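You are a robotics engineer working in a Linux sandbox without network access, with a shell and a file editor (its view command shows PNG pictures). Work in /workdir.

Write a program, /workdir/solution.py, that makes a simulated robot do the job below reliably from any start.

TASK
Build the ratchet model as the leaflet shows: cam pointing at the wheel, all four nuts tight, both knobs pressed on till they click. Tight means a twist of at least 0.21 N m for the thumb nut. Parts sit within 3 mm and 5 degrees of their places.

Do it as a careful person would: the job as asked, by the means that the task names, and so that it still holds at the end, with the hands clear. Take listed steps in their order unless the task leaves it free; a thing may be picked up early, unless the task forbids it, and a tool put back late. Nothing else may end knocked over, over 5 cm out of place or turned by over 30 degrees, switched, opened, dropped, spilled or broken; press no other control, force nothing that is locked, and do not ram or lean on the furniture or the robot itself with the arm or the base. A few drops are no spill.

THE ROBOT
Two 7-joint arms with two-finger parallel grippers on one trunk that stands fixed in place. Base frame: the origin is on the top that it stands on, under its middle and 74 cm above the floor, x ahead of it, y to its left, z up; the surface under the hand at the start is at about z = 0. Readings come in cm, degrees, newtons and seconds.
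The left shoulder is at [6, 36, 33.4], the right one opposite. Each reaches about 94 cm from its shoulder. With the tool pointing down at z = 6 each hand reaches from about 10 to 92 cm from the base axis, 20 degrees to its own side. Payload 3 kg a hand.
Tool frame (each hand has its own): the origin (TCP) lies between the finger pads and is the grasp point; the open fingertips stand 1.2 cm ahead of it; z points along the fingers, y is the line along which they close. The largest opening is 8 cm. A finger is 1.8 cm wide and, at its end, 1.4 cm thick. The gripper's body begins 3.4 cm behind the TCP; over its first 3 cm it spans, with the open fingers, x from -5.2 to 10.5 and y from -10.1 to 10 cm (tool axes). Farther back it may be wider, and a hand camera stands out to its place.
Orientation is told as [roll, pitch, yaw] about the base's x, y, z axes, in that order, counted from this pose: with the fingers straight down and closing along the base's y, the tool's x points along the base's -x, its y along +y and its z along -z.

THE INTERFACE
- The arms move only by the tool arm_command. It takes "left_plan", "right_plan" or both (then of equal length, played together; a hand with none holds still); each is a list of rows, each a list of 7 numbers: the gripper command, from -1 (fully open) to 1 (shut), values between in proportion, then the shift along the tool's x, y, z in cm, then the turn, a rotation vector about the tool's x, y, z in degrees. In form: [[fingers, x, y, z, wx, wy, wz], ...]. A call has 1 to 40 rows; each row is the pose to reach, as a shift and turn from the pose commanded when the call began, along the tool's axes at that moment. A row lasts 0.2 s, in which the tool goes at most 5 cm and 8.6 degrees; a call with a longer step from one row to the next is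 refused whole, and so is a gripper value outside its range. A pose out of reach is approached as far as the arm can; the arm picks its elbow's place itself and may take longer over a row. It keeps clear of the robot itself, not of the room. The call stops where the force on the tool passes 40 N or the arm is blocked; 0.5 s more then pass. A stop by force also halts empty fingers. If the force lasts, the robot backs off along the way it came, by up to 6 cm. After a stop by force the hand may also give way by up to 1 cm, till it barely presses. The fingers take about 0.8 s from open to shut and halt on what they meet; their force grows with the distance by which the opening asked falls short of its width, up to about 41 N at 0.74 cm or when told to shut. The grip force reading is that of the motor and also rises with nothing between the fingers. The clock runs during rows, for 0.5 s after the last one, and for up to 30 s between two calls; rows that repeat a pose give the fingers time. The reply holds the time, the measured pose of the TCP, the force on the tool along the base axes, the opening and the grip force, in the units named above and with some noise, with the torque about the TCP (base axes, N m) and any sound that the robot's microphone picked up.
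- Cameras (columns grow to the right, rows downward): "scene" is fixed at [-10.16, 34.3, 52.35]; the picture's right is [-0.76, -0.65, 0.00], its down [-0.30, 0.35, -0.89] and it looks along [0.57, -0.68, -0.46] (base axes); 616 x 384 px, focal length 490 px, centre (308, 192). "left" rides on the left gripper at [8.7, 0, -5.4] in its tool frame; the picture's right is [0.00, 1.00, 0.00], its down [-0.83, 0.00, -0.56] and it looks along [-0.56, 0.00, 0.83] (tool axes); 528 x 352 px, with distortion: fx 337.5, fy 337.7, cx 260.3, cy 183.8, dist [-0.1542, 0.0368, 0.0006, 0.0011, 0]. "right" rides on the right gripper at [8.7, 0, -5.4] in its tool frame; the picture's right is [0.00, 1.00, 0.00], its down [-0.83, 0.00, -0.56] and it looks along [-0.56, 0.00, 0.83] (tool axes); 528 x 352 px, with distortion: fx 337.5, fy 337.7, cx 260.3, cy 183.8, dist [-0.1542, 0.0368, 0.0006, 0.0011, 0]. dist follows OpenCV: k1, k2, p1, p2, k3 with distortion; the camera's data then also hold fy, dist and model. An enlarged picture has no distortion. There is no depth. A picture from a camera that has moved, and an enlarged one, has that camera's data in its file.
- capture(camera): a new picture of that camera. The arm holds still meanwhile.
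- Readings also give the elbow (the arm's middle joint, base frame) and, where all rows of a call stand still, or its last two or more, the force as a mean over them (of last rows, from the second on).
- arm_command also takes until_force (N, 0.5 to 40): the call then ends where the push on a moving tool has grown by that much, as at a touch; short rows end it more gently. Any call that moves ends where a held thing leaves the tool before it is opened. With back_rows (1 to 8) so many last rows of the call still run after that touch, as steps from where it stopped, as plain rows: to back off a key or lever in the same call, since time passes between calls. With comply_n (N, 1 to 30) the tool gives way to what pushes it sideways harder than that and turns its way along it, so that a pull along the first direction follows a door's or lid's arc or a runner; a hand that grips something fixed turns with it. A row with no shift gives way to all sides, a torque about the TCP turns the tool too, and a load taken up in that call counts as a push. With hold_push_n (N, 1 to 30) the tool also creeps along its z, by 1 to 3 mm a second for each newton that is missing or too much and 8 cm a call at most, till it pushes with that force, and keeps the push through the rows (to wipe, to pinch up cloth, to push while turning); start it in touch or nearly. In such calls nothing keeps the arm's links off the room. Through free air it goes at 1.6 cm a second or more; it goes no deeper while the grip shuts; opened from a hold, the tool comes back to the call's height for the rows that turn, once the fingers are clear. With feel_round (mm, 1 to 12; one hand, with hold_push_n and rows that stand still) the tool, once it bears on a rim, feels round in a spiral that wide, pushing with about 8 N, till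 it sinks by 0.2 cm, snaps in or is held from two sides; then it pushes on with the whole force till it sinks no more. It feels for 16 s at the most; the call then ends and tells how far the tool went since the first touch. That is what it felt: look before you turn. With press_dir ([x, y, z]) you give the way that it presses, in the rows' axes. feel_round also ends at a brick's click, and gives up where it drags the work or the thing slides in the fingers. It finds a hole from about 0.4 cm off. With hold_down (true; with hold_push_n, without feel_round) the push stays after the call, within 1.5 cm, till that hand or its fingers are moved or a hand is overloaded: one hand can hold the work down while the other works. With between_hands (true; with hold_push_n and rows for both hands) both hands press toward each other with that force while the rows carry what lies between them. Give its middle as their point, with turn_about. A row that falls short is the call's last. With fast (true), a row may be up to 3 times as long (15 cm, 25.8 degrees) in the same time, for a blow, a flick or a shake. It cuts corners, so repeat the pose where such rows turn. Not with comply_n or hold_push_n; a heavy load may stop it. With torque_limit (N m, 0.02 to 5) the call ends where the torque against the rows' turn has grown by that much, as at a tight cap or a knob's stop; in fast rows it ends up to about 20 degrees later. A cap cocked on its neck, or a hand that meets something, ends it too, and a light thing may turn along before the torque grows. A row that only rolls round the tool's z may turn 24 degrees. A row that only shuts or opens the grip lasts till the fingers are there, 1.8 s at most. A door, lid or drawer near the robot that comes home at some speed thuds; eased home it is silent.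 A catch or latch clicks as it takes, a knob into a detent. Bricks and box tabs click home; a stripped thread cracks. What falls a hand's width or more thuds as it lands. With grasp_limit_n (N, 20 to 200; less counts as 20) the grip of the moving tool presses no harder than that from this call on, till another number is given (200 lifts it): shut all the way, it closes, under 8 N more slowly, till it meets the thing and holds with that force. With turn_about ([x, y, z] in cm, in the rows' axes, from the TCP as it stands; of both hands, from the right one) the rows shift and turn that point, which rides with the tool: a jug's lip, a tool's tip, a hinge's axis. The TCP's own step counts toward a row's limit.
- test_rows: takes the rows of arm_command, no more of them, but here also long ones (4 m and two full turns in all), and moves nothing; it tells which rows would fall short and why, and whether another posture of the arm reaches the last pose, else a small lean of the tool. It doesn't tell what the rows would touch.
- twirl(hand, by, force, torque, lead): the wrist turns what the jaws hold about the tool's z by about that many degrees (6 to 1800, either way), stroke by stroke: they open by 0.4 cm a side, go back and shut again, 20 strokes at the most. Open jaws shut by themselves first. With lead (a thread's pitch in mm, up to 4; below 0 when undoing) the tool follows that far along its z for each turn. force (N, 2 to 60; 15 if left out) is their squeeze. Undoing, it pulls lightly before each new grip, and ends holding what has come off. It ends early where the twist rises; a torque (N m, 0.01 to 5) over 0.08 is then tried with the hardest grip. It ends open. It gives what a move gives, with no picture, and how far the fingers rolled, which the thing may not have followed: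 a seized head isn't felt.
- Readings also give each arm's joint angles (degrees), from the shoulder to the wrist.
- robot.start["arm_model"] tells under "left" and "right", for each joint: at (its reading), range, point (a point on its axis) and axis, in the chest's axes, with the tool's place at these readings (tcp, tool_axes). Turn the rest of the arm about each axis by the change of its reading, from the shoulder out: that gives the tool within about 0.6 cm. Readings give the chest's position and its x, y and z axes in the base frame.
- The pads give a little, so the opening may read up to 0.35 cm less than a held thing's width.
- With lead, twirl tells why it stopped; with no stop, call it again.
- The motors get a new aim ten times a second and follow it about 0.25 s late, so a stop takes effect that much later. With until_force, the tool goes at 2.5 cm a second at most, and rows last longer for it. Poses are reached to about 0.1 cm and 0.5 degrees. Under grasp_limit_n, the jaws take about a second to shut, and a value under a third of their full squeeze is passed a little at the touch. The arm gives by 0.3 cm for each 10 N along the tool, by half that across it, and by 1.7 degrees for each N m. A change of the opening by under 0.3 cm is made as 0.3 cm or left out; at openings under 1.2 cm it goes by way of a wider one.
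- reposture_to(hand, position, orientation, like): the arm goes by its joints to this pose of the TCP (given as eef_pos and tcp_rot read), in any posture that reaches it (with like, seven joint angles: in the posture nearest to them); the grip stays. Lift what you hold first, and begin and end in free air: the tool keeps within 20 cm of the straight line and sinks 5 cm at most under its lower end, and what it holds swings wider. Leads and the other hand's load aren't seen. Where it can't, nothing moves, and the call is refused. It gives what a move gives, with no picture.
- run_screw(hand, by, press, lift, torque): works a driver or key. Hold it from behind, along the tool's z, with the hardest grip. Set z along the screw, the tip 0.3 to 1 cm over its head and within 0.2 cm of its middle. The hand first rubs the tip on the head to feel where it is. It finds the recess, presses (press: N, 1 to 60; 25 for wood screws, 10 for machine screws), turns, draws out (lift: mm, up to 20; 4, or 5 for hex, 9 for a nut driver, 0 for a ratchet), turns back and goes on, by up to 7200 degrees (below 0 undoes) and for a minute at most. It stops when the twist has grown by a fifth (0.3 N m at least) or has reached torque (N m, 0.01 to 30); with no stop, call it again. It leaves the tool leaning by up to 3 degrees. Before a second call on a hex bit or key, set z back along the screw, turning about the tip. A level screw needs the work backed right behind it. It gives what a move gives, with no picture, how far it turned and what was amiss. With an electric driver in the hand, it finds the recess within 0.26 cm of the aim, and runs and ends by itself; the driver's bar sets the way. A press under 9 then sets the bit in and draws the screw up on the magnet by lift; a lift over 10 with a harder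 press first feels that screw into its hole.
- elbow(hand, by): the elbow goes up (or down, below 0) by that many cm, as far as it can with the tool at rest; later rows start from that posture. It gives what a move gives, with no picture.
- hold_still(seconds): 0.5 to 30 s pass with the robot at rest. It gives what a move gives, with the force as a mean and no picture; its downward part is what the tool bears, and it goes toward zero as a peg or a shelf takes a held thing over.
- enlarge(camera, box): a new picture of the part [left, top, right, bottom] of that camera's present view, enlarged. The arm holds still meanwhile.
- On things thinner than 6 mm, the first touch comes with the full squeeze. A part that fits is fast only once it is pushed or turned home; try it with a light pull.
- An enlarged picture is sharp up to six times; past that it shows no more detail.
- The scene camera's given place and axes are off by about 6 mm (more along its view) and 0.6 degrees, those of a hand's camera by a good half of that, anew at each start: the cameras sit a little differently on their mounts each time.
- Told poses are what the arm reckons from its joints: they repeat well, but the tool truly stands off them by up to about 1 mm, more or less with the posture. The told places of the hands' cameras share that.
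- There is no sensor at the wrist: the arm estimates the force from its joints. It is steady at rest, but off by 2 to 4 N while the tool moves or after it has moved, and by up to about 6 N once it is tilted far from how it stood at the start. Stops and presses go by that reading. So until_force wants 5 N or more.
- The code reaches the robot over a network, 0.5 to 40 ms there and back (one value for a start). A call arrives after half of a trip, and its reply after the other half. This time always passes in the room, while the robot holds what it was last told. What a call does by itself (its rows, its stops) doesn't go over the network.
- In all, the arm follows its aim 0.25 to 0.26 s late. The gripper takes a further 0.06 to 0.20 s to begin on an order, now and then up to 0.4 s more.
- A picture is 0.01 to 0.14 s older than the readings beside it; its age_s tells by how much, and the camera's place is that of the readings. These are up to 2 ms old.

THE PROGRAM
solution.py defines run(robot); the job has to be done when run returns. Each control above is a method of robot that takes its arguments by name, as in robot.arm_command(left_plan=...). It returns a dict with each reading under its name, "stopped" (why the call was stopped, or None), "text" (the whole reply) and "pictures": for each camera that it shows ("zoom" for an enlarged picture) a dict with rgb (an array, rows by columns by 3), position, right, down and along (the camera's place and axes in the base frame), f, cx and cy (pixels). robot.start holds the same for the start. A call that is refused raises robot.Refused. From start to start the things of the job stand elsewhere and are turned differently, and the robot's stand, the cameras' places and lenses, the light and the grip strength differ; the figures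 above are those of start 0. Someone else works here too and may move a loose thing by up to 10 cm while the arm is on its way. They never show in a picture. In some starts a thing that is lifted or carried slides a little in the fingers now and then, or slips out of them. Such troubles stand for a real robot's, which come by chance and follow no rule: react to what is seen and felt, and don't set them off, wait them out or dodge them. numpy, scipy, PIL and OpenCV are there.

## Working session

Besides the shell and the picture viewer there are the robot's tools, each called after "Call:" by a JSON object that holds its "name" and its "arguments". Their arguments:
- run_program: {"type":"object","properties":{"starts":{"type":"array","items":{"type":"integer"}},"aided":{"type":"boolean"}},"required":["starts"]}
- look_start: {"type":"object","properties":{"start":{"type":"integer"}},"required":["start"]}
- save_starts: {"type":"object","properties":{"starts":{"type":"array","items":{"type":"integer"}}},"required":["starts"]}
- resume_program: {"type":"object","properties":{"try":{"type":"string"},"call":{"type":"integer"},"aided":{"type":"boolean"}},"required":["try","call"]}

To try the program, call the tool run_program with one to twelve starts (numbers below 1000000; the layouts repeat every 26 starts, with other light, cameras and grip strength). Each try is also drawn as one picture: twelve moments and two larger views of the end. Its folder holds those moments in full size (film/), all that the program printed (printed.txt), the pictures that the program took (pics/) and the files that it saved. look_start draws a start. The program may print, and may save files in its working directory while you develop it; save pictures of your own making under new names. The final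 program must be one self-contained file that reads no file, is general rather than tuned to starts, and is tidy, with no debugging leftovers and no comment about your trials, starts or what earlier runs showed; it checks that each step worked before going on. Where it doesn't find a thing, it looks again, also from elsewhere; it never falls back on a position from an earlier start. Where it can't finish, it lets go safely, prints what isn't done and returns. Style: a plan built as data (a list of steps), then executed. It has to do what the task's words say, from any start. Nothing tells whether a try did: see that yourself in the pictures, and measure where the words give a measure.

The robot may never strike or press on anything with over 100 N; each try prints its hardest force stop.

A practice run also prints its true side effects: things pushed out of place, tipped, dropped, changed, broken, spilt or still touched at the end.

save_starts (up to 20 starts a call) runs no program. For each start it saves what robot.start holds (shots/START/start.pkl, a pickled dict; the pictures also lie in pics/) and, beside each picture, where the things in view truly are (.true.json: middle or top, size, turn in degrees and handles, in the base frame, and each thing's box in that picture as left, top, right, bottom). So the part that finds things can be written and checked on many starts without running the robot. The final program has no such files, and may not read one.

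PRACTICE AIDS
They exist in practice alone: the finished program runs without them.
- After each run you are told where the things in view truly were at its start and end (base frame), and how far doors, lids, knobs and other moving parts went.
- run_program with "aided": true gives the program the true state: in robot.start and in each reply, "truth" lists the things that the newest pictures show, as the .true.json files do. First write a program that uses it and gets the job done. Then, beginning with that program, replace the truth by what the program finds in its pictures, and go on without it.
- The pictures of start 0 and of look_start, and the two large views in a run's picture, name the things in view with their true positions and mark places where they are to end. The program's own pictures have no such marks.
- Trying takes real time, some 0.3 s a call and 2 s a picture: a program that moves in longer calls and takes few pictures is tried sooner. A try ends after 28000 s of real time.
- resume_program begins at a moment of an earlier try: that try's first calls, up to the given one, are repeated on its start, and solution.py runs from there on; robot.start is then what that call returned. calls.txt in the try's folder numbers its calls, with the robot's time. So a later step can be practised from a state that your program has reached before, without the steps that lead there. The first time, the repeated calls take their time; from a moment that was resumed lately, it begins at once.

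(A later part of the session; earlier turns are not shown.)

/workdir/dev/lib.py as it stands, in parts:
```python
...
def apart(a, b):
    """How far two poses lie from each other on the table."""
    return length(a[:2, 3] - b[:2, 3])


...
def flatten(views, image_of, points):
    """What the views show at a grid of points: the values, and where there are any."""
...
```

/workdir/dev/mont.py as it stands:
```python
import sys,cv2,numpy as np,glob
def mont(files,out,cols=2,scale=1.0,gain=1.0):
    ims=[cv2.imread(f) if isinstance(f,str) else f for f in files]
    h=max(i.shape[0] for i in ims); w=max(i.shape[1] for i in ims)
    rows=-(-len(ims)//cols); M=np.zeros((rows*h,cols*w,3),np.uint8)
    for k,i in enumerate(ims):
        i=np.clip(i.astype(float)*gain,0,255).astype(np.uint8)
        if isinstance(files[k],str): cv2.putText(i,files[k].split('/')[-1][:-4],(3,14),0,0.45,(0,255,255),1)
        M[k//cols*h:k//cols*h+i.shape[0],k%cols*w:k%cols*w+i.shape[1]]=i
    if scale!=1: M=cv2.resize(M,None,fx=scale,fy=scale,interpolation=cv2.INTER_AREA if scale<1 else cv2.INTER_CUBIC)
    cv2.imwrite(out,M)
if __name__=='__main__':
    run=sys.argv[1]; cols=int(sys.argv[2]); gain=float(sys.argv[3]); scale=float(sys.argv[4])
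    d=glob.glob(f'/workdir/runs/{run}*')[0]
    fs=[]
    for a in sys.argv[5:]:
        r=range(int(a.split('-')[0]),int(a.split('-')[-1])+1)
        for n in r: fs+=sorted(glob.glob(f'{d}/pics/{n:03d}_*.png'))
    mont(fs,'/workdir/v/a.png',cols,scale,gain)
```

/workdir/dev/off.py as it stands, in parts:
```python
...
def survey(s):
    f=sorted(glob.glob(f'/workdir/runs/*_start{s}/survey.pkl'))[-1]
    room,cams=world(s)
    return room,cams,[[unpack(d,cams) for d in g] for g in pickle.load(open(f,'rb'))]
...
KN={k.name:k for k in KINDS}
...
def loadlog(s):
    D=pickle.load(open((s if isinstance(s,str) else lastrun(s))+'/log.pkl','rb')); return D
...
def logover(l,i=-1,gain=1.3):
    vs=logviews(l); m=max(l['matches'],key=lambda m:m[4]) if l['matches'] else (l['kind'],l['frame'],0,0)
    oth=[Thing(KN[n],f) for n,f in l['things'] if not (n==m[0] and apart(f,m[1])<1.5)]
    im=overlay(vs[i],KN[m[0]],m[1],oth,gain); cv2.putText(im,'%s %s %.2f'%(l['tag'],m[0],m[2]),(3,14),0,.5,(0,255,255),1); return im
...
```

View /workdir/v/a.png

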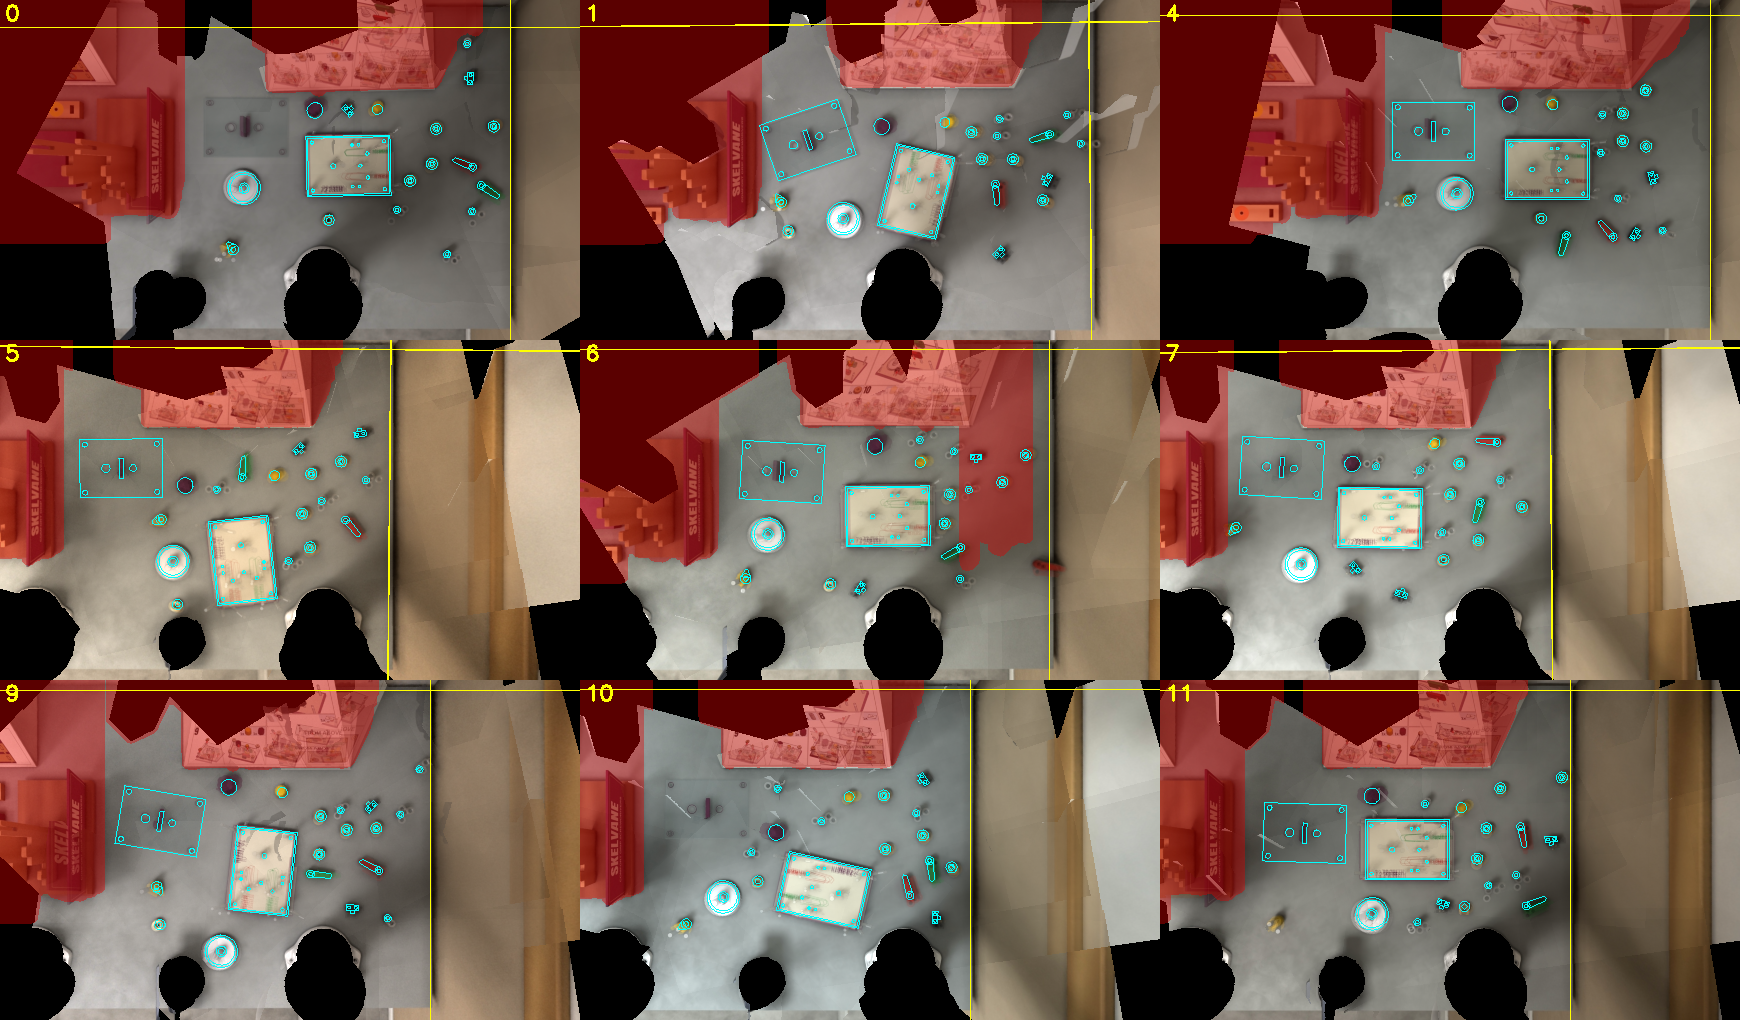

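Call:
{"name": "run_program", "arguments": {"starts": [12,13,14,15,16,17,18,19,20,21,22,23]}}

```text
start 12: the program ran to its end; ended at 66 s after 105 calls; force stops 0; side effects: none; picture: runs/040_start12/film.png
truly, at the start (base frame, cm): ratchet model base middle [29.7, -31.0, 3.7], turned -98.0 degrees; wide bronze bush middle [8.0, -16.8, 0.5], turned -163.0 degrees; toothed ratchet wheel middle [26.2, -3.1, 2.5], turned 8.0 degrees; green model pawl middle [47.7, -54.5, 1.1], turned -1.0 degrees; red model pawl middle [25.7, -63.6, 1.1], turned -94.0 degrees; yellow selector cam middle [28.5, 5.6, 2.9], turned -55.0 degrees; black spring block middle [22.0, -54.1, 1.1], turned -157.0 degrees; black spring block middle [41.1, -56.7, 1.1], turned -80.0 degrees; cover spacer middle [36.7, -48.1, 1.9], turned 165.0 degrees; cover spacer middle [33.3, -64.3, 1.9], turned 163.0 degrees; cover spacer middle [27.5, -49.2, 1.9], turned 4.0 degrees; cover spacer middle [52.8, -62.2, 1.9], turned -163.0 degrees; clear model cover middle [42.8, -4.6, 1.2], turned -89.0 degrees; thumb nut middle [42.5, -47.7, 0.8], turned -98.0 degrees; thumb nut middle [36.2, -54.4, 0.8], turned 152.0 degrees; thumb nut middle [27.3, -53.8, 0.8], turned -113.0 degrees
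truly, at the end (base frame, cm): ratchet model base middle [29.7, -31.0, 3.7], turned -98.0 degrees; green model pawl middle [47.7, -54.5, 1.1], turned -1.0 degrees; red model pawl middle [25.7, -63.6, 1.1], turned -94.0 degrees; black spring block middle [22.0, -54.1, 1.1], turned -157.0 degrees; black spring block middle [41.1, -56.7, 1.1], turned -80.0 degrees; cover spacer middle [36.7, -48.1, 1.9], turned 165.0 degrees; cover spacer middle [33.3, -64.3, 1.9], turned 163.0 degrees; cover spacer middle [27.5, -49.2, 1.9], turned 4.0 degrees; cover spacer middle [52.8, -62.2, 1.9], turned -163.0 degrees; thumb nut middle [42.5, -47.7, 0.8], turned -98.0 degrees; thumb nut middle [36.2, -54.4, 0.8], turned 152.0 degrees; thumb nut middle [27.3, -53.8, 0.8], turned -113.0 degrees; thumb nut middle [18.0, -64.9, 0.8], turned 42.0 degrees; big purple knob middle [46.3, -27.4, 1.6], turned 62.0 degrees; small yellow knob middle [43.0, -35.1, 1.1], turned -103.0 degrees; model leaflet middle [62.4, -32.0, 13.3], turned -90.0 degrees
missing ['cam'] [-0.01  0.46 -0.05 -0.41  0.04 -0.06]
83s 27.2

start 13: the program ran to its end; ended at 73 s after 125 calls; force stops 0; side effects: none; picture: runs/040_start13/film.png
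truly, at the start (base frame, cm): ratchet model base middle [30.9, -40.0, 3.7], turned 22.0 degrees; wide bronze bush middle [28.3, -4.7, 0.5], turned 44.0 degrees; toothed ratchet wheel middle [27.3, -17.7, 2.5], turned -106.0 degrees; green model pawl middle [14.0, -63.4, 1.1], turned -28.0 degrees; red model pawl middle [15.5, -75.2, 1.1], turned -95.0 degrees; yellow selector cam middle [14.4, -16.3, 2.9], turned -24.0 degrees; black spring block middle [53.0, -72.8, 1.1], turned 136.0 degrees; black spring block middle [12.2, -51.6, 1.1], turned 54.0 degrees; cover spacer middle [49.7, -29.4, 1.9], turned -15.0 degrees; cover spacer middle [39.2, -61.5, 1.9], turned -103.0 degrees; cover spacer middle [26.5, -59.1, 1.9], turned 79.0 degrees; cover spacer middle [41.5, -57.6, 1.9], turned -109.0 degrees; clear model cover middle [42.1, -13.0, 1.2], turned -86.0 degrees; thumb nut middle [31.6, -55.8, 0.8], turned 96.0 degrees; thumb nut middle [44.9, -61.9, 0.8], turned -173.0 degrees; thumb nut middle [31.3, -63.6, 0.8], turned -70.0 degrees
truly, at the end (base frame, cm): ratchet model base middle [30.9, -40.0, 3.7], turned 22.0 degrees; wide bronze bush middle [28.3, -4.7, 0.5], turned 44.0 degrees; toothed ratchet wheel middle [27.3, -17.7, 2.5], turned -106.0 degrees; green model pawl middle [14.0, -63.4, 1.1], turned -28.0 degrees; red model pawl middle [15.5, -75.2, 1.1], turned -95.0 degrees; yellow selector cam middle [14.4, -16.3, 2.9], turned -24.0 degrees; black spring block middle [12.2, -51.6, 1.1], turned 54.0 degrees; cover spacer middle [49.7, -29.4, 1.9], turned -15.0 degrees; cover spacer middle [39.2, -61.5, 1.9], turned -103.0 degrees; cover spacer middle [26.5, -59.1, 1.9], turned 79.0 degrees; cover spacer middle [41.5, -57.6, 1.9], turned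 -109.0 degrees; clear model cover middle [42.1, -13.0, 1.2], turned -86.0 degrees; thumb nut middle [31.6, -55.8, 0.8], turned 96.0 degrees; thumb nut middle [44.9, -61.9, 0.8], turned -173.0 degrees; thumb nut middle [31.3, -63.6, 0.8], turned -70.0 degrees; thumb nut middle [45.7, -74.9, 0.8], turned -41.0 degrees
missing [] [ 0.43  0.21  0.13 -0.22  0.2   0.16]
94s 23.8

start 14: the program ran to its end; ended at 67 s after 112 calls; force stops 0; side effects: none; picture: runs/040_start14/film.png
truly, at the start (base frame, cm): ratchet model base middle [32.5, -12.0, 3.7], turned -90.0 degrees; wide bronze bush middle [15.3, 9.9, 0.5], turned 101.0 degrees; toothed ratchet wheel middle [28.1, 11.6, 2.5], turned -106.0 degrees; green model pawl middle [24.8, -35.9, 1.1], turned -141.0 degrees; red model pawl middle [17.4, -25.7, 1.1], turned 135.0 degrees; yellow selector cam middle [12.2, 16.3, 2.9], turned 31.0 degrees; black spring block middle [40.9, -49.9, 1.1], turned 171.0 degrees; black spring block middle [14.5, -47.3, 1.1], turned 143.0 degrees; cover spacer middle [20.6, -10.0, 1.9], turned -155.0 degrees; cover spacer middle [49.7, -38.1, 1.9], turned -86.0 degrees; cover spacer middle [42.6, -43.8, 1.9], turned 21.0 degrees; cover spacer middle [59.9, -47.3, 1.9], turned -76.0 degrees; clear model cover middle [42.5, 13.0, 1.2], turned -90.0 degrees; thumb nut middle [41.8, -26.9, 0.8], turned -159.0 degrees; thumb nut middle [38.0, -34.4, 0.8], turned -84.0 degrees; thumb nut middle [32.1, -26.7, 0.8], turned -118.0 degrees
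truly, at the end (base frame, cm): ratchet model base middle [32.5, -12.0, 3.7], turned -90.0 degrees; wide bronze bush middle [15.3, 9.9, 0.5], turned 101.0 degrees; toothed ratchet wheel middle [28.1, 11.6, 2.5], turned -106.0 degrees; green model pawl middle [24.8, -35.9, 1.1], turned -141.0 degrees; red model pawl middle [17.4, -25.7, 1.1], turned 135.0 degrees; yellow selector cam middle [12.2, 16.3, 2.9], turned 31.0 degrees; black spring block middle [40.9, -49.9, 1.1], turned 171.0 degrees; black spring block middle [14.5, -47.3, 1.1], turned 143.0 degrees; cover spacer middle [20.6, -10.0, 1.9], turned -155.0 degrees; cover spacer middle [49.7, -38.1, 1.9], turned -86.0 degrees; cover spacer middle [42.6, -43.8, 1.9], turned 21.0 degrees; cover spacer middle [59.9, -47.3, 1.9], turned -76.0 degrees; clear model cover middle [42.5, 13.0, 1.2], turned -90.0 degrees; thumb nut middle [41.8, -26.9, 0.8], turned -159.0 degrees; thumb nut middle [38.0, -34.4, 0.8], turned -84.0 degrees; thumb nut middle [32.1, -26.7, 0.8], turned -118.0 degrees
missing ['spring block'] [ 0.21  0.02 -0.05 -0.21 -0.26 -0.17]
90s 23.8

start 15: the program ran to its end; ended at 64 s after 91 calls; force stops 0; side effects: none; picture: runs/040_start15/film.png
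truly, at the start (base frame, cm): ratchet model base middle [24.9, -9.9, 3.7], turned 5.0 degrees; wide bronze bush middle [39.2, -0.2, 0.5], turned 16.0 degrees; toothed ratchet wheel middle [12.5, 9.7, 2.5], turned 4.0 degrees; green model pawl middle [21.1, -38.9, 1.1], turned 108.0 degrees; red model pawl middle [17.5, -26.9, 1.1], turned 132.0 degrees; yellow selector cam middle [25.1, 5.9, 2.9], turned -66.0 degrees; black spring block middle [46.1, -16.9, 1.1], turned 89.0 degrees; black spring block middle [46.5, -48.7, 1.1], turned -73.0 degrees; cover spacer middle [25.3, -28.5, 1.9], turned -144.0 degrees; cover spacer middle [48.8, -36.4, 1.9], turned -67.0 degrees; cover spacer middle [22.4, -47.7, 1.9], turned -175.0 degrees; cover spacer middle [32.4, -22.8, 1.9], turned -37.0 degrees; clear model cover middle [39.3, 16.7, 1.2], turned -95.0 degrees; thumb nut middle [37.7, -27.6, 0.8], turned -139.0 degrees; thumb nut middle [46.7, -31.6, 0.8], turned 122.0 degrees; thumb nut middle [39.8, -39.2, 0.8], turned 42.0 degrees
truly, at the end (base frame, cm): ratchet model base middle [24.9, -9.9, 3.7], turned 5.0 degrees; wide bronze bush middle [39.2, -0.2, 0.5], turned 16.0 degrees; toothed ratchet wheel middle [12.5, 9.7, 2.5], turned 4.0 degrees; green model pawl middle [21.1, -38.9, 1.1], turned 108.0 degrees; red model pawl middle [17.5, -26.9, 1.1], turned 132.0 degrees; yellow selector cam middle [25.1, 5.9, 2.9], turned -66.0 degrees; black spring block middle [46.1, -16.9, 1.1], turned 89.0 degrees; black spring block middle [46.5, -48.7, 1.1], turned -73.0 degrees; cover spacer middle [25.3, -28.5, 1.9], turned -144.0 degrees; cover spacer middle [48.8, -36.4, 1.9], turned -67.0 degrees; cover spacer middle [22.4, -47.7, 1.9], turned -175.0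 degrees; cover spacer middle [32.4, -22.8, 1.9], turned -37.0 degrees; clear model cover middle [39.3, 16.7, 1.2], turned -95.0 degrees; thumb nut middle [37.7, -27.6, 0.8], turned -139.0 degrees; thumb nut middle [46.7, -31.6, 0.8], turned 122.0 degrees; thumb nut middle [39.8, -39.2, 0.8], turned 42.0 degrees
missing [] [ 0.31 -0.1  -0.24 -0.16  0.03  0.01]
79s 22.0

start 16: the program ran to its end; ended at 65 s after 92 calls; force stops 0; side effects: none; picture: runs/040_start16/film.png
truly, at the start (base frame, cm): ratchet model base middle [32.7, -6.3, 3.7], turned -91.0 degrees; wide bronze bush middle [11.3, -10.9, 0.5], turned -131.0 degrees; toothed ratchet wheel middle [14.0, 10.9, 2.5], turned -30.0 degrees; green model pawl middle [28.2, -25.4, 1.1], turned 68.0 degrees; red model pawl middle [42.6, -24.3, 1.1], turned -114.0 degrees; yellow selector cam middle [29.3, 15.7, 2.9], turned 117.0 degrees; black spring block middle [50.7, -43.4, 1.1], turned 8.0 degrees; black spring block middle [15.4, -26.9, 1.1], turned -112.0 degrees; cover spacer middle [22.3, -20.6, 1.9], turned 63.0 degrees; cover spacer middle [42.9, -48.6, 1.9], turned -63.0 degrees; cover spacer middle [59.2, -44.1, 1.9], turned -133.0 degrees; cover spacer middle [47.1, -35.3, 1.9], turned 18.0 degrees; clear model cover middle [45.8, 20.9, 1.2], turned 2.0 degrees; thumb nut middle [35.5, -23.8, 0.8], turned 33.0 degrees; thumb nut middle [36.1, -30.9, 0.8], turned 125.0 degrees; thumb nut middle [38.3, -36.9, 0.8], turned -73.0 degrees
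truly, at the end (base frame, cm): ratchet model base middle [32.7, -6.3, 3.7], turned -91.0 degrees; wide bronze bush middle [11.3, -10.9, 0.5], turned -131.0 degrees; toothed ratchet wheel middle [14.0, 10.9, 2.5], turned -30.0 degrees; green model pawl middle [28.2, -25.4, 1.1], turned 68.0 degrees; red model pawl middle [42.6, -24.3, 1.1], turned -114.0 degrees; yellow selector cam middle [29.3, 15.7, 2.9], turned 117.0 degrees; black spring block middle [50.7, -43.4, 1.1], turned 8.0 degrees; black spring block middle [15.4, -26.9, 1.1], turned -112.0 degrees; cover spacer middle [22.3, -20.6, 1.9], turned 63.0 degrees; cover spacer middle [42.9, -48.6, 1.9], turned -63.0 degrees; cover spacer middle [59.2, -44.1, 1.9], turned -133.0 degrees; cover spacer middle [47.1, -35.3, 1.9], turned 18.0 degrees; clear model cover middle [45.8, 20.9, 1.2], turned 2.0 degrees; thumb nut middle [35.5, -23.8, 0.8], turned 33.0 degrees; thumb nut middle [36.1, -30.9, 0.8], turned 125.0 degrees; thumb nut middle [38.3, -36.9, 0.8], turned -73.0 degrees
missing [] [ 0.21  0.4  -0.19  0.17 -0.01 -0.05]
78s 30.5

start 17: the program ran to its end; ended at 68 s after 111 calls; force stops 0; side effects: none; picture: runs/040_start17/film.png
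truly, at the start (base frame, cm): ratchet model base middle [32.5, -42.0, 3.7], turned -90.0 degrees; wide bronze bush middle [24.0, -28.0, 0.5], turned -7.0 degrees; toothed ratchet wheel middle [21.8, -19.0, 2.5], turned 119.0 degrees; green model pawl middle [36.4, -78.7, 1.1], turned 7.0 degrees; red model pawl middle [15.1, -65.9, 1.1], turned -5.0 degrees; yellow selector cam middle [20.1, -4.8, 2.9], turned -83.0 degrees; black spring block middle [46.9, -52.9, 1.1], turned 4.0 degrees; cover spacer middle [27.8, -56.6, 1.9], turned -82.0 degrees; cover spacer middle [61.3, -70.5, 1.9], turned -132.0 degrees; cover spacer middle [20.4, -61.0, 1.9], turned 130.0 degrees; cover spacer middle [38.4, -57.3, 1.9], turned 103.0 degrees; clear model cover middle [42.7, -17.4, 1.2], turned -98.0 degrees; thumb nut middle [44.2, -57.5, 0.8], turned -174.0 degrees; thumb nut middle [29.9, -63.6, 0.8], turned -50.0 degrees; thumb nut middle [36.7, -72.5, 0.8], turned 81.0 degrees; thumb nut middle [28.5, -74.1, 0.8], turned 67.0 degrees
truly, at the end (base frame, cm): ratchet model base middle [32.5, -42.0, 3.7], turned -90.0 degrees; wide bronze bush middle [24.0, -28.0, 0.5], turned -7.0 degrees; toothed ratchet wheel middle [21.8, -19.0, 2.5], turned 119.0 degrees; green model pawl middle [36.4, -78.7, 1.1], turned 7.0 degrees; red model pawl middle [15.1, -65.9, 1.1], turned -5.0 degrees; yellow selector cam middle [20.1, -4.8, 2.9], turned -83.0 degrees; black spring block middle [10.9, -55.2, 1.1], turned 106.0 degrees; black spring block middle [46.9, -52.9, 1.1], turned 4.0 degrees; cover spacer middle [27.8, -56.6, 1.9], turned -82.0 degrees; cover spacer middle [61.3, -70.5, 1.9], turned -132.0 degrees; cover spacer middle [20.4, -61.0, 1.9], turned 130.0 degrees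; cover spacer middle [38.4, -57.3, 1.9], turned 103.0 degrees; clear model cover middle [42.7, -17.4, 1.2], turned -98.0 degrees; thumb nut middle [44.2, -57.5, 0.8], turned -174.0 degrees; thumb nut middle [29.9, -63.6, 0.8], turned -50.0 degrees; thumb nut middle [36.7, -72.5, 0.8], turned 81.0 degrees
missing [] [ 0.09  0.36 -0.12 -0.46  0.08  0.03]
87s 26.0

start 18: the program ran to its end; ended at 68 s after 106 calls; force stops 0; side effects: none; picture: runs/040_start18/film.png
truly, at the start (base frame, cm): ratchet model base middle [30.0, -36.8, 3.7], turned -93.0 degrees; wide bronze bush middle [14.5, -44.4, 0.5], turned 23.0 degrees; toothed ratchet wheel middle [7.9, -11.6, 2.5], turned -177.0 degrees; green model pawl middle [47.7, -66.5, 1.1], turned -148.0 degrees; red model pawl middle [16.7, -61.7, 1.1], turned 126.0 degrees; yellow selector cam middle [18.8, -10.3, 2.9], turned 123.0 degrees; black spring block middle [16.6, -26.6, 1.1], turned 122.0 degrees; black spring block middle [15.4, -71.1, 1.1], turned 12.0 degrees; cover spacer middle [26.8, -68.7, 1.9], turned 34.0 degrees; cover spacer middle [36.9, -61.2, 1.9], turned 91.0 degrees; cover spacer middle [22.4, -54.5, 1.9], turned 112.0 degrees; cover spacer middle [42.9, -60.5, 1.9], turned -152.0 degrees; clear model cover middle [34.1, -6.6, 1.2], turned -98.0 degrees; thumb nut middle [38.0, -54.5, 0.8], turned -42.0 degrees; thumb nut middle [31.3, -57.0, 0.8], turned 49.0 degrees; thumb nut middle [35.9, -71.4, 0.8], turned -77.0 degrees
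truly, at the end (base frame, cm): ratchet model base middle [30.0, -36.8, 3.7], turned -93.0 degrees; wide bronze bush middle [14.5, -44.4, 0.5], turned 23.0 degrees; toothed ratchet wheel middle [7.9, -11.6, 2.5], turned -177.0 degrees; red model pawl middle [16.7, -61.7, 1.1], turned 126.0 degrees; yellow selector cam middle [18.8, -10.3, 2.9], turned 123.0 degrees; black spring block middle [16.6, -26.6, 1.1], turned 122.0 degrees; black spring block middle [15.4, -71.1, 1.1], turned 12.0 degrees; cover spacer middle [26.8, -68.7, 1.9], turned 34.0 degrees; cover spacer middle [36.9, -61.2, 1.9], turned 91.0 degrees; cover spacer middle [22.4, -54.5, 1.9], turned 112.0 degrees; cover spacer middle [42.9, -60.5, 1.9], turned -152.0 degrees; clear model cover middle [34.1, -6.6, 1.2], turned -98.0 degrees; thumb nut middle [38.0, -54.5, 0.8], turned -42.0 degrees; thumb nut middle [31.3, -57.0, 0.8], turned 49.0 degrees; thumb nut middle [35.9, -71.4, 0.8], turned -77.0 degrees; thumb nut middle [7.6, -61.1, 0.8], turned -47.0 degrees
missing [] [-0.08 -0.06 -0.27  0.    0.19 -0.02]
90s 20.9

start 19: the program ran to its end; ended at 61 s after 101 calls; force stops 0; side effects: none; picture: runs/040_start19/film.png
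truly, at the start (base frame, cm): ratchet model base middle [19.1, -3.6, 3.7], turned -177.0 degrees; wide bronze bush middle [25.7, 12.4, 0.5], turned -133.0 degrees; toothed ratchet wheel middle [16.0, 13.6, 2.5], turned 115.0 degrees; green model pawl middle [21.0, -18.9, 1.1], turned 82.0 degrees; red model pawl middle [30.4, -44.5, 1.1], turned 3.0 degrees; yellow selector cam middle [26.4, 21.3, 2.9], turned -108.0 degrees; black spring block middle [41.8, -27.0, 1.1], turned -90.0 degrees; black spring block middle [47.1, -36.8, 1.1], turned -161.0 degrees; cover spacer middle [43.6, -12.3, 1.9], turned 91.0 degrees; cover spacer middle [60.3, -40.1, 1.9], turned -75.0 degrees; cover spacer middle [10.2, -18.7, 1.9], turned 74.0 degrees; cover spacer middle [31.8, -17.7, 1.9], turned -160.0 degrees; clear model cover middle [43.4, 13.6, 1.2], turned -87.0 degrees; thumb nut middle [26.8, -29.4, 0.8], turned -100.0 degrees; thumb nut middle [36.4, -31.2, 0.8], turned -86.0 degrees; thumb nut middle [36.8, -42.6, 0.8], turned 96.0 degrees
truly, at the end (base frame, cm): ratchet model base middle [19.1, -3.6, 3.7], turned -177.0 degrees; wide bronze bush middle [25.7, 12.4, 0.5], turned -133.0 degrees; toothed ratchet wheel middle [16.0, 13.6, 2.5], turned 115.0 degrees; green model pawl middle [21.0, -18.9, 1.1], turned 82.0 degrees; red model pawl middle [30.4, -44.5, 1.1], turned 3.0 degrees; yellow selector cam middle [26.4, 21.3, 2.9], turned -108.0 degrees; black spring block middle [41.8, -27.0, 1.1], turned -90.0 degrees; black spring block middle [47.1, -36.8, 1.1], turned -161.0 degrees; cover spacer middle [43.6, -12.3, 1.9], turned 91.0 degrees; cover spacer middle [60.3, -40.1, 1.9], turned -75.0 degrees; cover spacer middle [10.2, -18.7, 1.9], turned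 74.0 degrees; cover spacer middle [31.8, -17.7, 1.9], turned -160.0 degrees; clear model cover middle [43.4, 13.6, 1.2], turned -87.0 degrees; thumb nut middle [26.8, -29.4, 0.8], turned -100.0 degrees; thumb nut middle [36.4, -31.2, 0.8], turned -86.0 degrees; thumb nut middle [36.8, -42.6, 0.8], turned 96.0 degrees
missing [] [-0.1   0.27  0.23 -0.09  0.04 -0.05]
82s 22.0

start 20: the program ran to its end; ended at 71 s after 120 calls; force stops 0; side effects: none; picture: runs/040_start20/film.png
truly, at the start (base frame, cm): ratchet model base middle [25.4, -44.9, 3.7], turned 93.0 degrees; wide bronze bush middle [37.8, -34.0, 0.5], turned -38.0 degrees; toothed ratchet wheel middle [7.2, -21.3, 2.5], turned -145.0 degrees; green model pawl middle [30.1, -76.9, 1.1], turned 73.0 degrees; red model pawl middle [47.2, -73.8, 1.1], turned 51.0 degrees; yellow selector cam middle [21.8, -14.4, 2.9], turned 40.0 degrees; black spring block middle [24.7, -81.2, 1.1], turned -43.0 degrees; black spring block middle [38.2, -51.9, 1.1], turned -37.0 degrees; cover spacer middle [54.7, -73.4, 1.9], turned 34.0 degrees; cover spacer middle [20.1, -69.6, 1.9], turned -147.0 degrees; cover spacer middle [50.0, -64.7, 1.9], turned -16.0 degrees; cover spacer middle [48.4, -56.2, 1.9], turned -135.0 degrees; clear model cover middle [42.6, -14.9, 1.2], turned -89.0 degrees; thumb nut middle [38.4, -46.4, 0.8], turned -158.0 degrees; thumb nut middle [36.2, -61.6, 0.8], turned -80.0 degrees; thumb nut middle [26.4, -67.6, 0.8], turned -144.0 degrees
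truly, at the end (base frame, cm): ratchet model base middle [25.4, -44.9, 3.7], turned 93.0 degrees; wide bronze bush middle [37.8, -34.0, 0.5], turned -38.0 degrees; toothed ratchet wheel middle [7.2, -21.3, 2.5], turned -145.0 degrees; green model pawl middle [30.1, -76.9, 1.1], turned 73.0 degrees; red model pawl middle [47.2, -73.8, 1.1], turned 51.0 degrees; yellow selector cam middle [21.8, -14.4, 2.9], turned 40.0 degrees; black spring block middle [24.7, -81.2, 1.1], turned -43.0 degrees; black spring block middle [38.2, -51.9, 1.1], turned -37.0 degrees; cover spacer middle [54.7, -73.4, 1.9], turned 34.0 degrees; cover spacer middle [20.1, -69.6, 1.9], turned -147.0 degrees; cover spacer middle [50.0, -64.7, 1.9], turned -16.0 degrees; cover spacer middle [48.4, -56.2, 1.9], turned -135.0 degrees; clear model cover middle [42.6, -14.9, 1.2], turned -89.0 degrees; thumb nut middle [38.4, -46.4, 0.8], turned -158.0 degrees; thumb nut middle [36.2, -61.6, 0.8], turned -80.0 degrees; thumb nut middle [26.4, -67.6, 0.8], turned -144.0 degrees
missing ['spring block'] [ 0.07 -0.3  -0.13 -0.13 -0.08 -0.08]
93s 17.1

start 21: the program ran to its end; ended at 71 s after 114 calls; force stops 0; side effects: none; picture: runs/040_start21/film.png
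truly, at the start (base frame, cm): ratchet model base middle [31.0, -42.9, 3.7], turned -89.0 degrees; wide bronze bush middle [26.7, -25.1, 0.5], turned -84.0 degrees; toothed ratchet wheel middle [17.4, -18.3, 2.5], turned -89.0 degrees; green model pawl middle [26.9, -76.2, 1.1], turned -74.0 degrees; red model pawl middle [24.6, -65.0, 1.1], turned 54.0 degrees; yellow selector cam middle [24.5, -8.9, 2.9], turned 69.0 degrees; black spring block middle [11.3, -49.2, 1.1], turned 43.0 degrees; black spring block middle [44.8, -71.0, 1.1], turned -151.0 degrees; cover spacer middle [56.0, -72.7, 1.9], turned -37.0 degrees; cover spacer middle [11.3, -58.8, 1.9], turned 134.0 degrees; cover spacer middle [41.2, -79.2, 1.9], turned -93.0 degrees; cover spacer middle [65.2, -75.1, 1.9], turned 69.0 degrees; clear model cover middle [42.6, -17.2, 1.2], turned -93.0 degrees; thumb nut middle [42.4, -46.9, 0.8], turned 21.0 degrees; thumb nut middle [36.8, -61.3, 0.8], turned 43.0 degrees; thumb nut middle [44.6, -65.5, 0.8], turned 46.0 degrees
truly, at the end (base frame, cm): ratchet model base middle [31.0, -42.9, 3.7], turned -89.0 degrees; wide bronze bush middle [26.7, -25.1, 0.5], turned -84.0 degrees; toothed ratchet wheel middle [17.4, -18.3, 2.5], turned -89.0 degrees; green model pawl middle [26.9, -76.2, 1.1], turned -74.0 degrees; red model pawl middle [24.6, -65.0, 1.1], turned 54.0 degrees; yellow selector cam middle [24.5, -8.9, 2.9], turned 69.0 degrees; black spring block middle [11.3, -49.2, 1.1], turned 43.0 degrees; black spring block middle [44.8, -71.0, 1.1], turned -151.0 degrees; cover spacer middle [11.3, -58.8, 1.9], turned 134.0 degrees; cover spacer middle [41.2, -79.2, 1.9], turned -93.0 degrees; clear model cover middle [42.6, -17.2, 1.2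], turned -93.0 degrees; thumb nut middle [42.4, -46.9, 0.8], turned 21.0 degrees; thumb nut middle [36.8, -61.3, 0.8], turned 43.0 degrees; thumb nut middle [44.6, -65.5, 0.8], turned 46.0 degrees; thumb nut middle [37.7, -70.7, 0.8], turned -48.0 degrees; big purple knob middle [45.0, -41.3, 1.6], turned -80.0 degrees
missing [] [-0.23 -0.11 -0.    0.12 -0.41 -0.35]
90s 24.2

start 22: the program ran to its end; ended at 59 s after 98 calls; force stops 0; side effects: none; picture: runs/040_start22/film.png
truly, at the start (base frame, cm): ratchet model base middle [34.9, -12.0, 3.7], turned -93.0 degrees; wide bronze bush middle [12.2, -5.7, 0.5], turned -155.0 degrees; toothed ratchet wheel middle [13.2, 18.7, 2.5], turned -144.0 degrees; green model pawl middle [44.8, -44.7, 1.1], turned -78.0 degrees; red model pawl middle [23.8, -27.7, 1.1], turned 21.0 degrees; yellow selector cam middle [26.2, 16.4, 2.9], turned 168.0 degrees; black spring block middle [15.4, -16.0, 1.1], turned -122.0 degrees; black spring block middle [22.0, -13.5, 1.1], turned -25.0 degrees; cover spacer middle [49.7, -46.8, 1.9], turned 180.0 degrees; cover spacer middle [57.1, -41.3, 1.9], turned 3.0 degrees; cover spacer middle [38.3, -28.2, 1.9], turned -49.0 degrees; cover spacer middle [44.2, -37.4, 1.9], turned 9.0 degrees; clear model cover middle [43.8, 14.2, 1.2], turned -90.0 degrees; thumb nut middle [31.8, -32.4, 0.8], turned -101.0 degrees; thumb nut middle [44.9, -32.8, 0.8], turned -89.0 degrees; thumb nut middle [37.2, -41.0, 0.8], turned -57.0 degrees
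truly, at the end (base frame, cm): ratchet model base middle [34.9, -12.0, 3.7], turned -93.0 degrees; wide bronze bush middle [12.2, -5.7, 0.5], turned -155.0 degrees; toothed ratchet wheel middle [13.2, 18.7, 2.5], turned -144.0 degrees; green model pawl middle [44.8, -44.7, 1.1], turned -78.0 degrees; red model pawl middle [23.8, -27.7, 1.1], turned 21.0 degrees; yellow selector cam middle [26.2, 16.4, 2.9], turned 168.0 degrees; black spring block middle [15.4, -16.0, 1.1], turned -122.0 degrees; black spring block middle [22.0, -13.5, 1.1], turned -25.0 degrees; cover spacer middle [49.7, -46.8, 1.9], turned 180.0 degrees; cover spacer middle [57.1, -41.3, 1.9], turned 3.0 degrees; cover spacer middle [38.3, -28.2, 1.9], turned -49.0 degrees; cover spacer middle [44.2, -37.4, 1.9], turned 9.0 degrees; clear model cover middle [43.8, 14.2, 1.2], turned -90.0 degrees; thumb nut middle [31.8, -32.4, 0.8], turned -101.0 degrees; thumb nut middle [44.9, -32.8, 0.8], turned -89.0 degrees; thumb nut middle [37.2, -41.0, 0.8], turned -57.0 degrees
missing [] [ 0.2  -0.09  0.09 -0.35 -0.12 -0.06]
81s 27.2

start 23: the program ran to its end; ended at 69 s after 94 calls; force stops 0; side effects: none; picture: runs/040_start23/film.png
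truly, at the start (base frame, cm): ratchet model base middle [32.5, -12.0, 3.7], turned -90.0 degrees; wide bronze bush middle [19.5, -14.5, 0.5], turned 49.0 degrees; toothed ratchet wheel middle [14.4, 9.9, 2.5], turned 3.0 degrees; green model pawl middle [35.3, -28.8, 1.1], turned -149.0 degrees; red model pawl middle [21.7, -39.2, 1.1], turned 26.0 degrees; yellow selector cam middle [22.8, 16.3, 2.9], turned -88.0 degrees; black spring block middle [21.2, -21.9, 1.1], turned -142.0 degrees; black spring block middle [10.7, -15.1, 1.1], turned 26.0 degrees; cover spacer middle [48.7, -35.0, 1.9], turned 120.0 degrees; cover spacer middle [46.2, -17.6, 1.9], turned -14.0 degrees; cover spacer middle [34.0, -38.2, 1.9], turned -27.0 degrees; cover spacer middle [27.3, -49.5, 1.9], turned 136.0 degrees; clear model cover middle [42.1, 13.9, 1.2], turned -100.0 degrees; thumb nut middle [45.6, -27.0, 0.8], turned -112.0 degrees; thumb nut middle [38.5, -37.7, 0.8], turned -85.0 degrees; thumb nut middle [21.7, -28.3, 0.8], turned -23.0 degrees
truly, at the end (base frame, cm): ratchet model base middle [32.5, -12.0, 3.7], turned -90.0 degrees; wide bronze bush middle [19.5, -14.5, 0.5], turned 49.0 degrees; toothed ratchet wheel middle [14.4, 9.9, 2.5], turned 3.0 degrees; green model pawl middle [35.3, -28.8, 1.1], turned -149.0 degrees; red model pawl middle [21.7, -39.2, 1.1], turned 26.0 degrees; yellow selector cam middle [22.8, 16.3, 2.9], turned -88.0 degrees; black spring block middle [21.2, -21.9, 1.1], turned -142.0 degrees; black spring block middle [10.7, -15.1, 1.1], turned 26.0 degrees; cover spacer middle [48.7, -35.0, 1.9], turned 120.0 degrees; cover spacer middle [46.2, -17.6, 1.9], turned -14.0 degrees; cover spacer middle [34.0, -38.2, 1.9], turned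 -27.0 degrees; cover spacer middle [27.3, -49.5, 1.9], turned 136.0 degrees; clear model cover middle [42.1, 13.9, 1.2], turned -100.0 degrees; thumb nut middle [45.6, -27.0, 0.8], turned -112.0 degrees; thumb nut middle [38.5, -37.7, 0.8], turned -85.0 degrees; thumb nut middle [21.7, -28.3, 0.8], turned -23.0 degrees
missing [] [ 0.    0.14 -0.01 -0.12 -0.1   0.01]
74s 19.6
```

Call:
{"name": "run_program", "arguments": {"starts": [24,25]}}

```text
start 24: the program ran to its end; ended at 64 s after 87 calls; force stops 0; side effects: none; picture: runs/041_start24/film.png
truly, at the start (base frame, cm): ratchet model base middle [25.2, -12.9, 3.7], turned 1.0 degrees; wide bronze bush middle [47.0, -27.2, 0.5], turned 96.0 degrees; toothed ratchet wheel middle [14.7, 3.4, 2.5], turned -101.0 degrees; green model pawl middle [28.6, -26.0, 1.1], turned 161.0 degrees; red model pawl middle [64.9, -52.3, 1.1], turned 103.0 degrees; yellow selector cam middle [22.9, 13.0, 2.9], turned 19.0 degrees; black spring block middle [19.3, -44.3, 1.1], turned -75.0 degrees; black spring block middle [36.7, -27.6, 1.1], turned 63.0 degrees; cover spacer middle [38.6, -59.5, 1.9], turned -102.0 degrees; cover spacer middle [44.8, -42.9, 1.9], turned 151.0 degrees; cover spacer middle [31.7, -49.4, 1.9], turned -153.0 degrees; cover spacer middle [44.2, -46.9, 1.9], turned -146.0 degrees; clear model cover middle [43.3, 8.8, 1.2], turned -174.0 degrees; thumb nut middle [41.3, -33.4, 0.8], turned -90.0 degrees; thumb nut middle [30.3, -44.5, 0.8], turned -134.0 degrees; thumb nut middle [36.8, -46.0, 0.8], turned -104.0 degrees
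truly, at the end (base frame, cm): ratchet model base middle [25.2, -12.9, 3.7], turned 1.0 degrees; wide bronze bush middle [47.0, -27.2, 0.5], turned 96.0 degrees; toothed ratchet wheel middle [14.7, 3.4, 2.5], turned -101.0 degrees; green model pawl middle [28.6, -26.0, 1.1], turned 161.0 degrees; red model pawl middle [64.9, -52.3, 1.1], turned 103.0 degrees; black spring block middle [19.3, -44.3, 1.1], turned -75.0 degrees; black spring block middle [36.7, -27.6, 1.1], turned 63.0 degrees; cover spacer middle [44.8, -42.9, 1.9], turned 151.0 degrees; cover spacer middle [31.7, -49.4, 1.9], turned -153.0 degrees; cover spacer middle [44.2, -46.9, 1.9], turned -146.0 degrees; clear model cover middle [43.3, 8.8, 1.2], turned -174.0 degrees; thumb nut middle [41.3, -33.4, 0.8], turned -90.0 degrees; thumb nut middle [30.3, -44.5, 0.8], turned -134.0 degrees; thumb nut middle [36.8, -46.0, 0.8], turned -104.0 degrees; thumb nut middle [37.6, -54.9, 0.8], turned -83.0 degrees; big purple knob middle [44.8, -14.9, 1.6], turned -111.0 degrees
missing [] [-0.14  0.11  0.05 -0.41 -0.01  0.06]
49s 21.0

start 25: the program ran to its end; ended at 64 s after 103 calls; force stops 0; side effects: none; picture: runs/041_start25/film.png
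truly, at the start (base frame, cm): ratchet model base middle [32.6, -40.4, 3.7], turned -90.0 degrees; wide bronze bush middle [15.4, -14.5, 0.5], turned -166.0 degrees; toothed ratchet wheel middle [23.1, -18.1, 2.5], turned 84.0 degrees; green model pawl middle [11.4, -73.3, 1.1], turned 18.0 degrees; red model pawl middle [10.2, -61.8, 1.1], turned -145.0 degrees; yellow selector cam middle [22.3, -7.8, 2.9], turned -78.0 degrees; black spring block middle [23.6, -63.5, 1.1], turned -165.0 degrees; black spring block middle [20.4, -55.9, 1.1], turned -46.0 degrees; cover spacer middle [46.8, -39.6, 1.9], turned 38.0 degrees; cover spacer middle [42.4, -79.5, 1.9], turned 20.0 degrees; cover spacer middle [17.2, -41.2, 1.9], turned 51.0 degrees; cover spacer middle [35.1, -56.4, 1.9], turned -84.0 degrees; clear model cover middle [39.0, -13.6, 1.2], turned -102.0 degrees; thumb nut middle [28.1, -56.1, 0.8], turned 81.0 degrees; thumb nut middle [32.1, -65.3, 0.8], turned 152.0 degrees; thumb nut middle [47.6, -69.7, 0.8], turned -51.0 degrees
truly, at the end (base frame, cm): ratchet model base middle [32.6, -40.4, 3.7], turned -90.0 degrees; wide bronze bush middle [15.4, -14.5, 0.5], turned -166.0 degrees; toothed ratchet wheel middle [23.1, -18.1, 2.5], turned 84.0 degrees; green model pawl middle [11.4, -73.3, 1.1], turned 18.0 degrees; red model pawl middle [10.2, -61.8, 1.1], turned -145.0 degrees; yellow selector cam middle [22.3, -7.8, 2.9], turned -78.0 degrees; black spring block middle [23.6, -63.5, 1.1], turned -165.0 degrees; black spring block middle [20.4, -55.9, 1.1], turned -46.0 degrees; cover spacer middle [46.8, -39.6, 1.9], turned 38.0 degrees; cover spacer middle [42.4, -79.5, 1.9], turned 20.0 degrees; cover spacer middle [17.2, -41.2, 1.9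], turned 51.0 degrees; cover spacer middle [35.1, -56.4, 1.9], turned -84.0 degrees; clear model cover middle [39.0, -13.6, 1.2], turned -102.0 degrees; thumb nut middle [28.1, -56.1, 0.8], turned 81.0 degrees; thumb nut middle [32.1, -65.3, 0.8], turned 152.0 degrees; thumb nut middle [47.6, -69.7, 0.8], turned -51.0 degrees
missing [] [-0.1  -0.08 -0.15 -0.12 -0.01  0.  ]
59s 26.9
```

```bash
cd /workdir/dev && cat > t.py <<'EOF'
from off import *
ims=[]
for s,k in ((0,'cover'),(10,'cover'),(6,'red pawl'),(11,'cam'),(12,'cam'),(14,'spring block'),(20,'spring block')):
    D=loadlog(s); found=[f for n,f,*_ in D['things']]
    L=[l for l in D['log'] if l['tag']=='identify' and KN[l['kind']].colour==KN[k].colour and min(apart(l['frame'],f) for f in found)>2]
    print(s,k,[(l['kind'][:3],l['frame'][:2,3].round(0).tolist(),[(m[0][:3],round(float(m[2]),2),round(float(m[3]),2)) for m in l['matches']]) for l in L][:5])
    for l in L[:2]: ims.append(cv2.resize(logover(l,0,1.4),(396,264)))
rows=[np.hstack(ims[i:i+4]+[ims[0]*0]*(4-len(ims[i:i+4]))) for i in range(0,len(ims),4)]
cv2.imwrite('/workdir/v/a.png',np.vstack(rows))
EOF
python3 t.py
```

```text
0 cover [('cov', [43.0, -17.0], [('cov', 0.37, 0.99)]), ('cov', [43.0, -17.0], [('cov', 0.5, 0.69)])]
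10 cover [('cov', [27.0, -25.0], []), ('cov', [24.0, -6.0], [('cov', 0.18, 0.89)]), ('cov', [28.0, -7.0], [('cov', 0.24, 0.91)]), ('cov', [20.0, -5.0], [('cov', 0.25, 1.0)])]
6 red pawl []
11 cam [('cam', [14.0, 15.0], [('cam', 0.9, 0.52), ('yel', 0.76, 0.79)]), ('cam', [16.0, 15.0], [('cam', 0.88, 0.52), ('yel', 0.63, 0.79)]), ('cam', [14.0, 14.0], [('cam', 0.88, 0.52), ('yel', 0.61, 0.78)])]
12 cam [('cam', [28.0, 6.0], [('cam', 0.93, 0.53), ('yel', 0.53, 0.78)])]
14 spring block [('spr', [22.0, -12.0], [('spr', 0.32, 1.0)]), ('spr', [5.0, -46.0], []), ('spr', [55.0, -34.0], [('spr', 0.35, 1.0)]), ('spr', [20.0, -53.0], [('spr', 0.13, 1.0)]), ('spr', [46.0, -53.0], [])]
20 spring block [('spr', [6.0, -82.0], []), ('spr', [37.0, -82.0], []), ('spr', [15.0, -82.0], []), ('spr', [67.0, -8.0], []), ('spr', [63.0, -7.0], [])]
```

View /workdir/v/a.png

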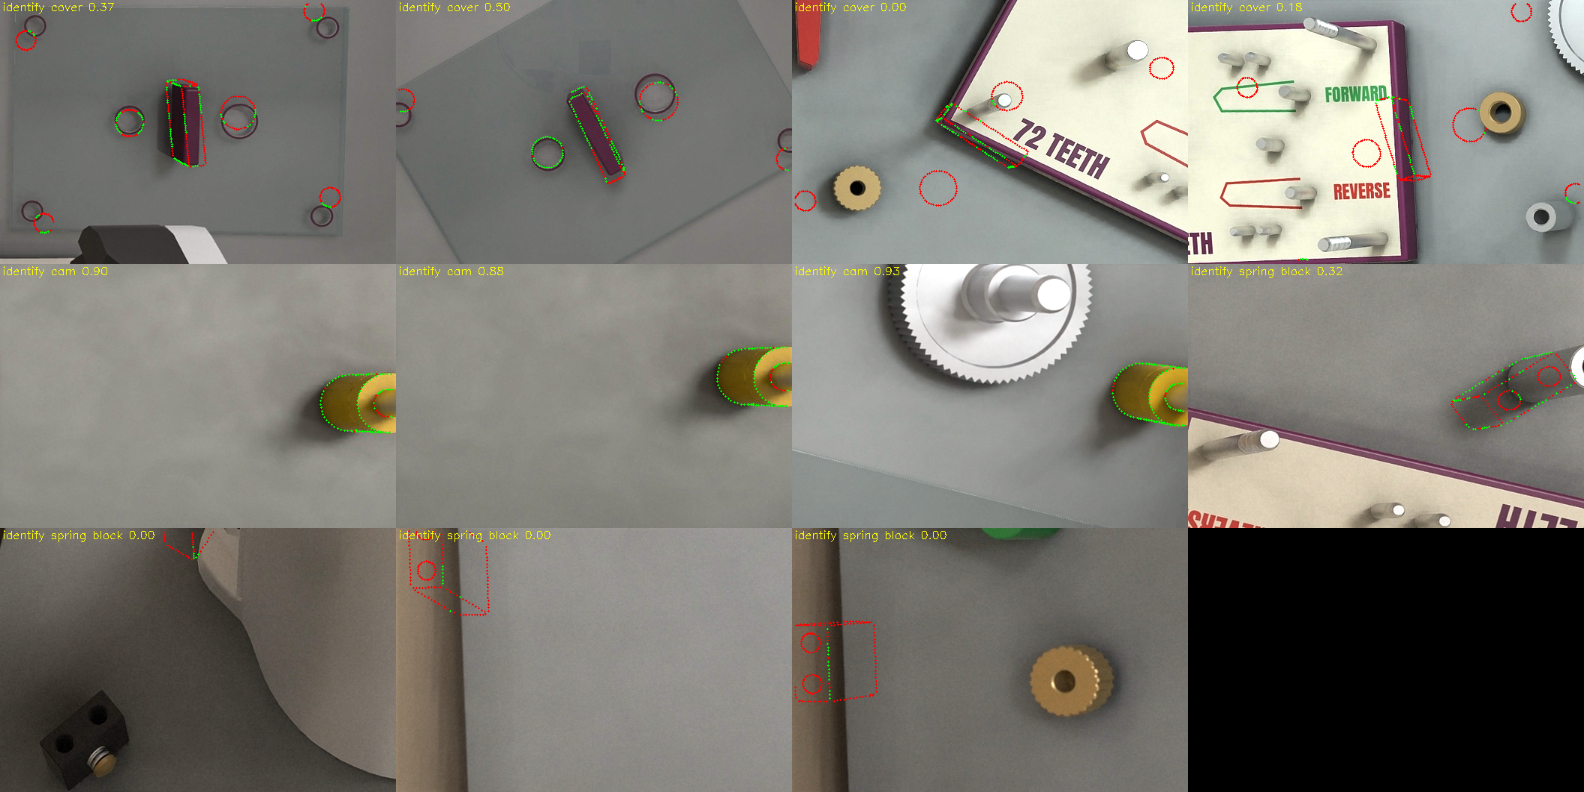

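```bash
cd /workdir/dev && cat > t.py <<'EOF'
from off import *
ims=[];out=[]
for s in range(26):
    D=loadlog(s); room,cams,G=survey(s); n,o=D['walls'][0]; run=np.array([n[1],-n[0]])
    P=(o+np.arange(6,-6,-.125))[:,None,None]*n+np.arange(0,75,.2)[None,:,None]*run; P=np.concatenate([P,0*P[...,:1]],-1)
    a,seen=flatten(G[0],lambda v:v.smooth,P); im=np.clip(a*1.5,0,255)[...,::-1].astype('u1').copy(); im[48,::6]=(0,255,255)
    cv2.putText(im,'%d %.1f %.1f'%(s,o,np.degrees(np.arctan2(-n[0],n[1]))),(2,12),0,.45,(255,255,0),1); ims.append(im)
rows=[np.hstack(ims[i:i+4]+[ims[0]*0]*(4-len(ims[i:i+4]))) for i in range(0,len(ims),4)]
cv2.imwrite('/workdir/v/a.png',np.vstack(rows))
EOF
python3 t.py
```

```text
(no output)
```

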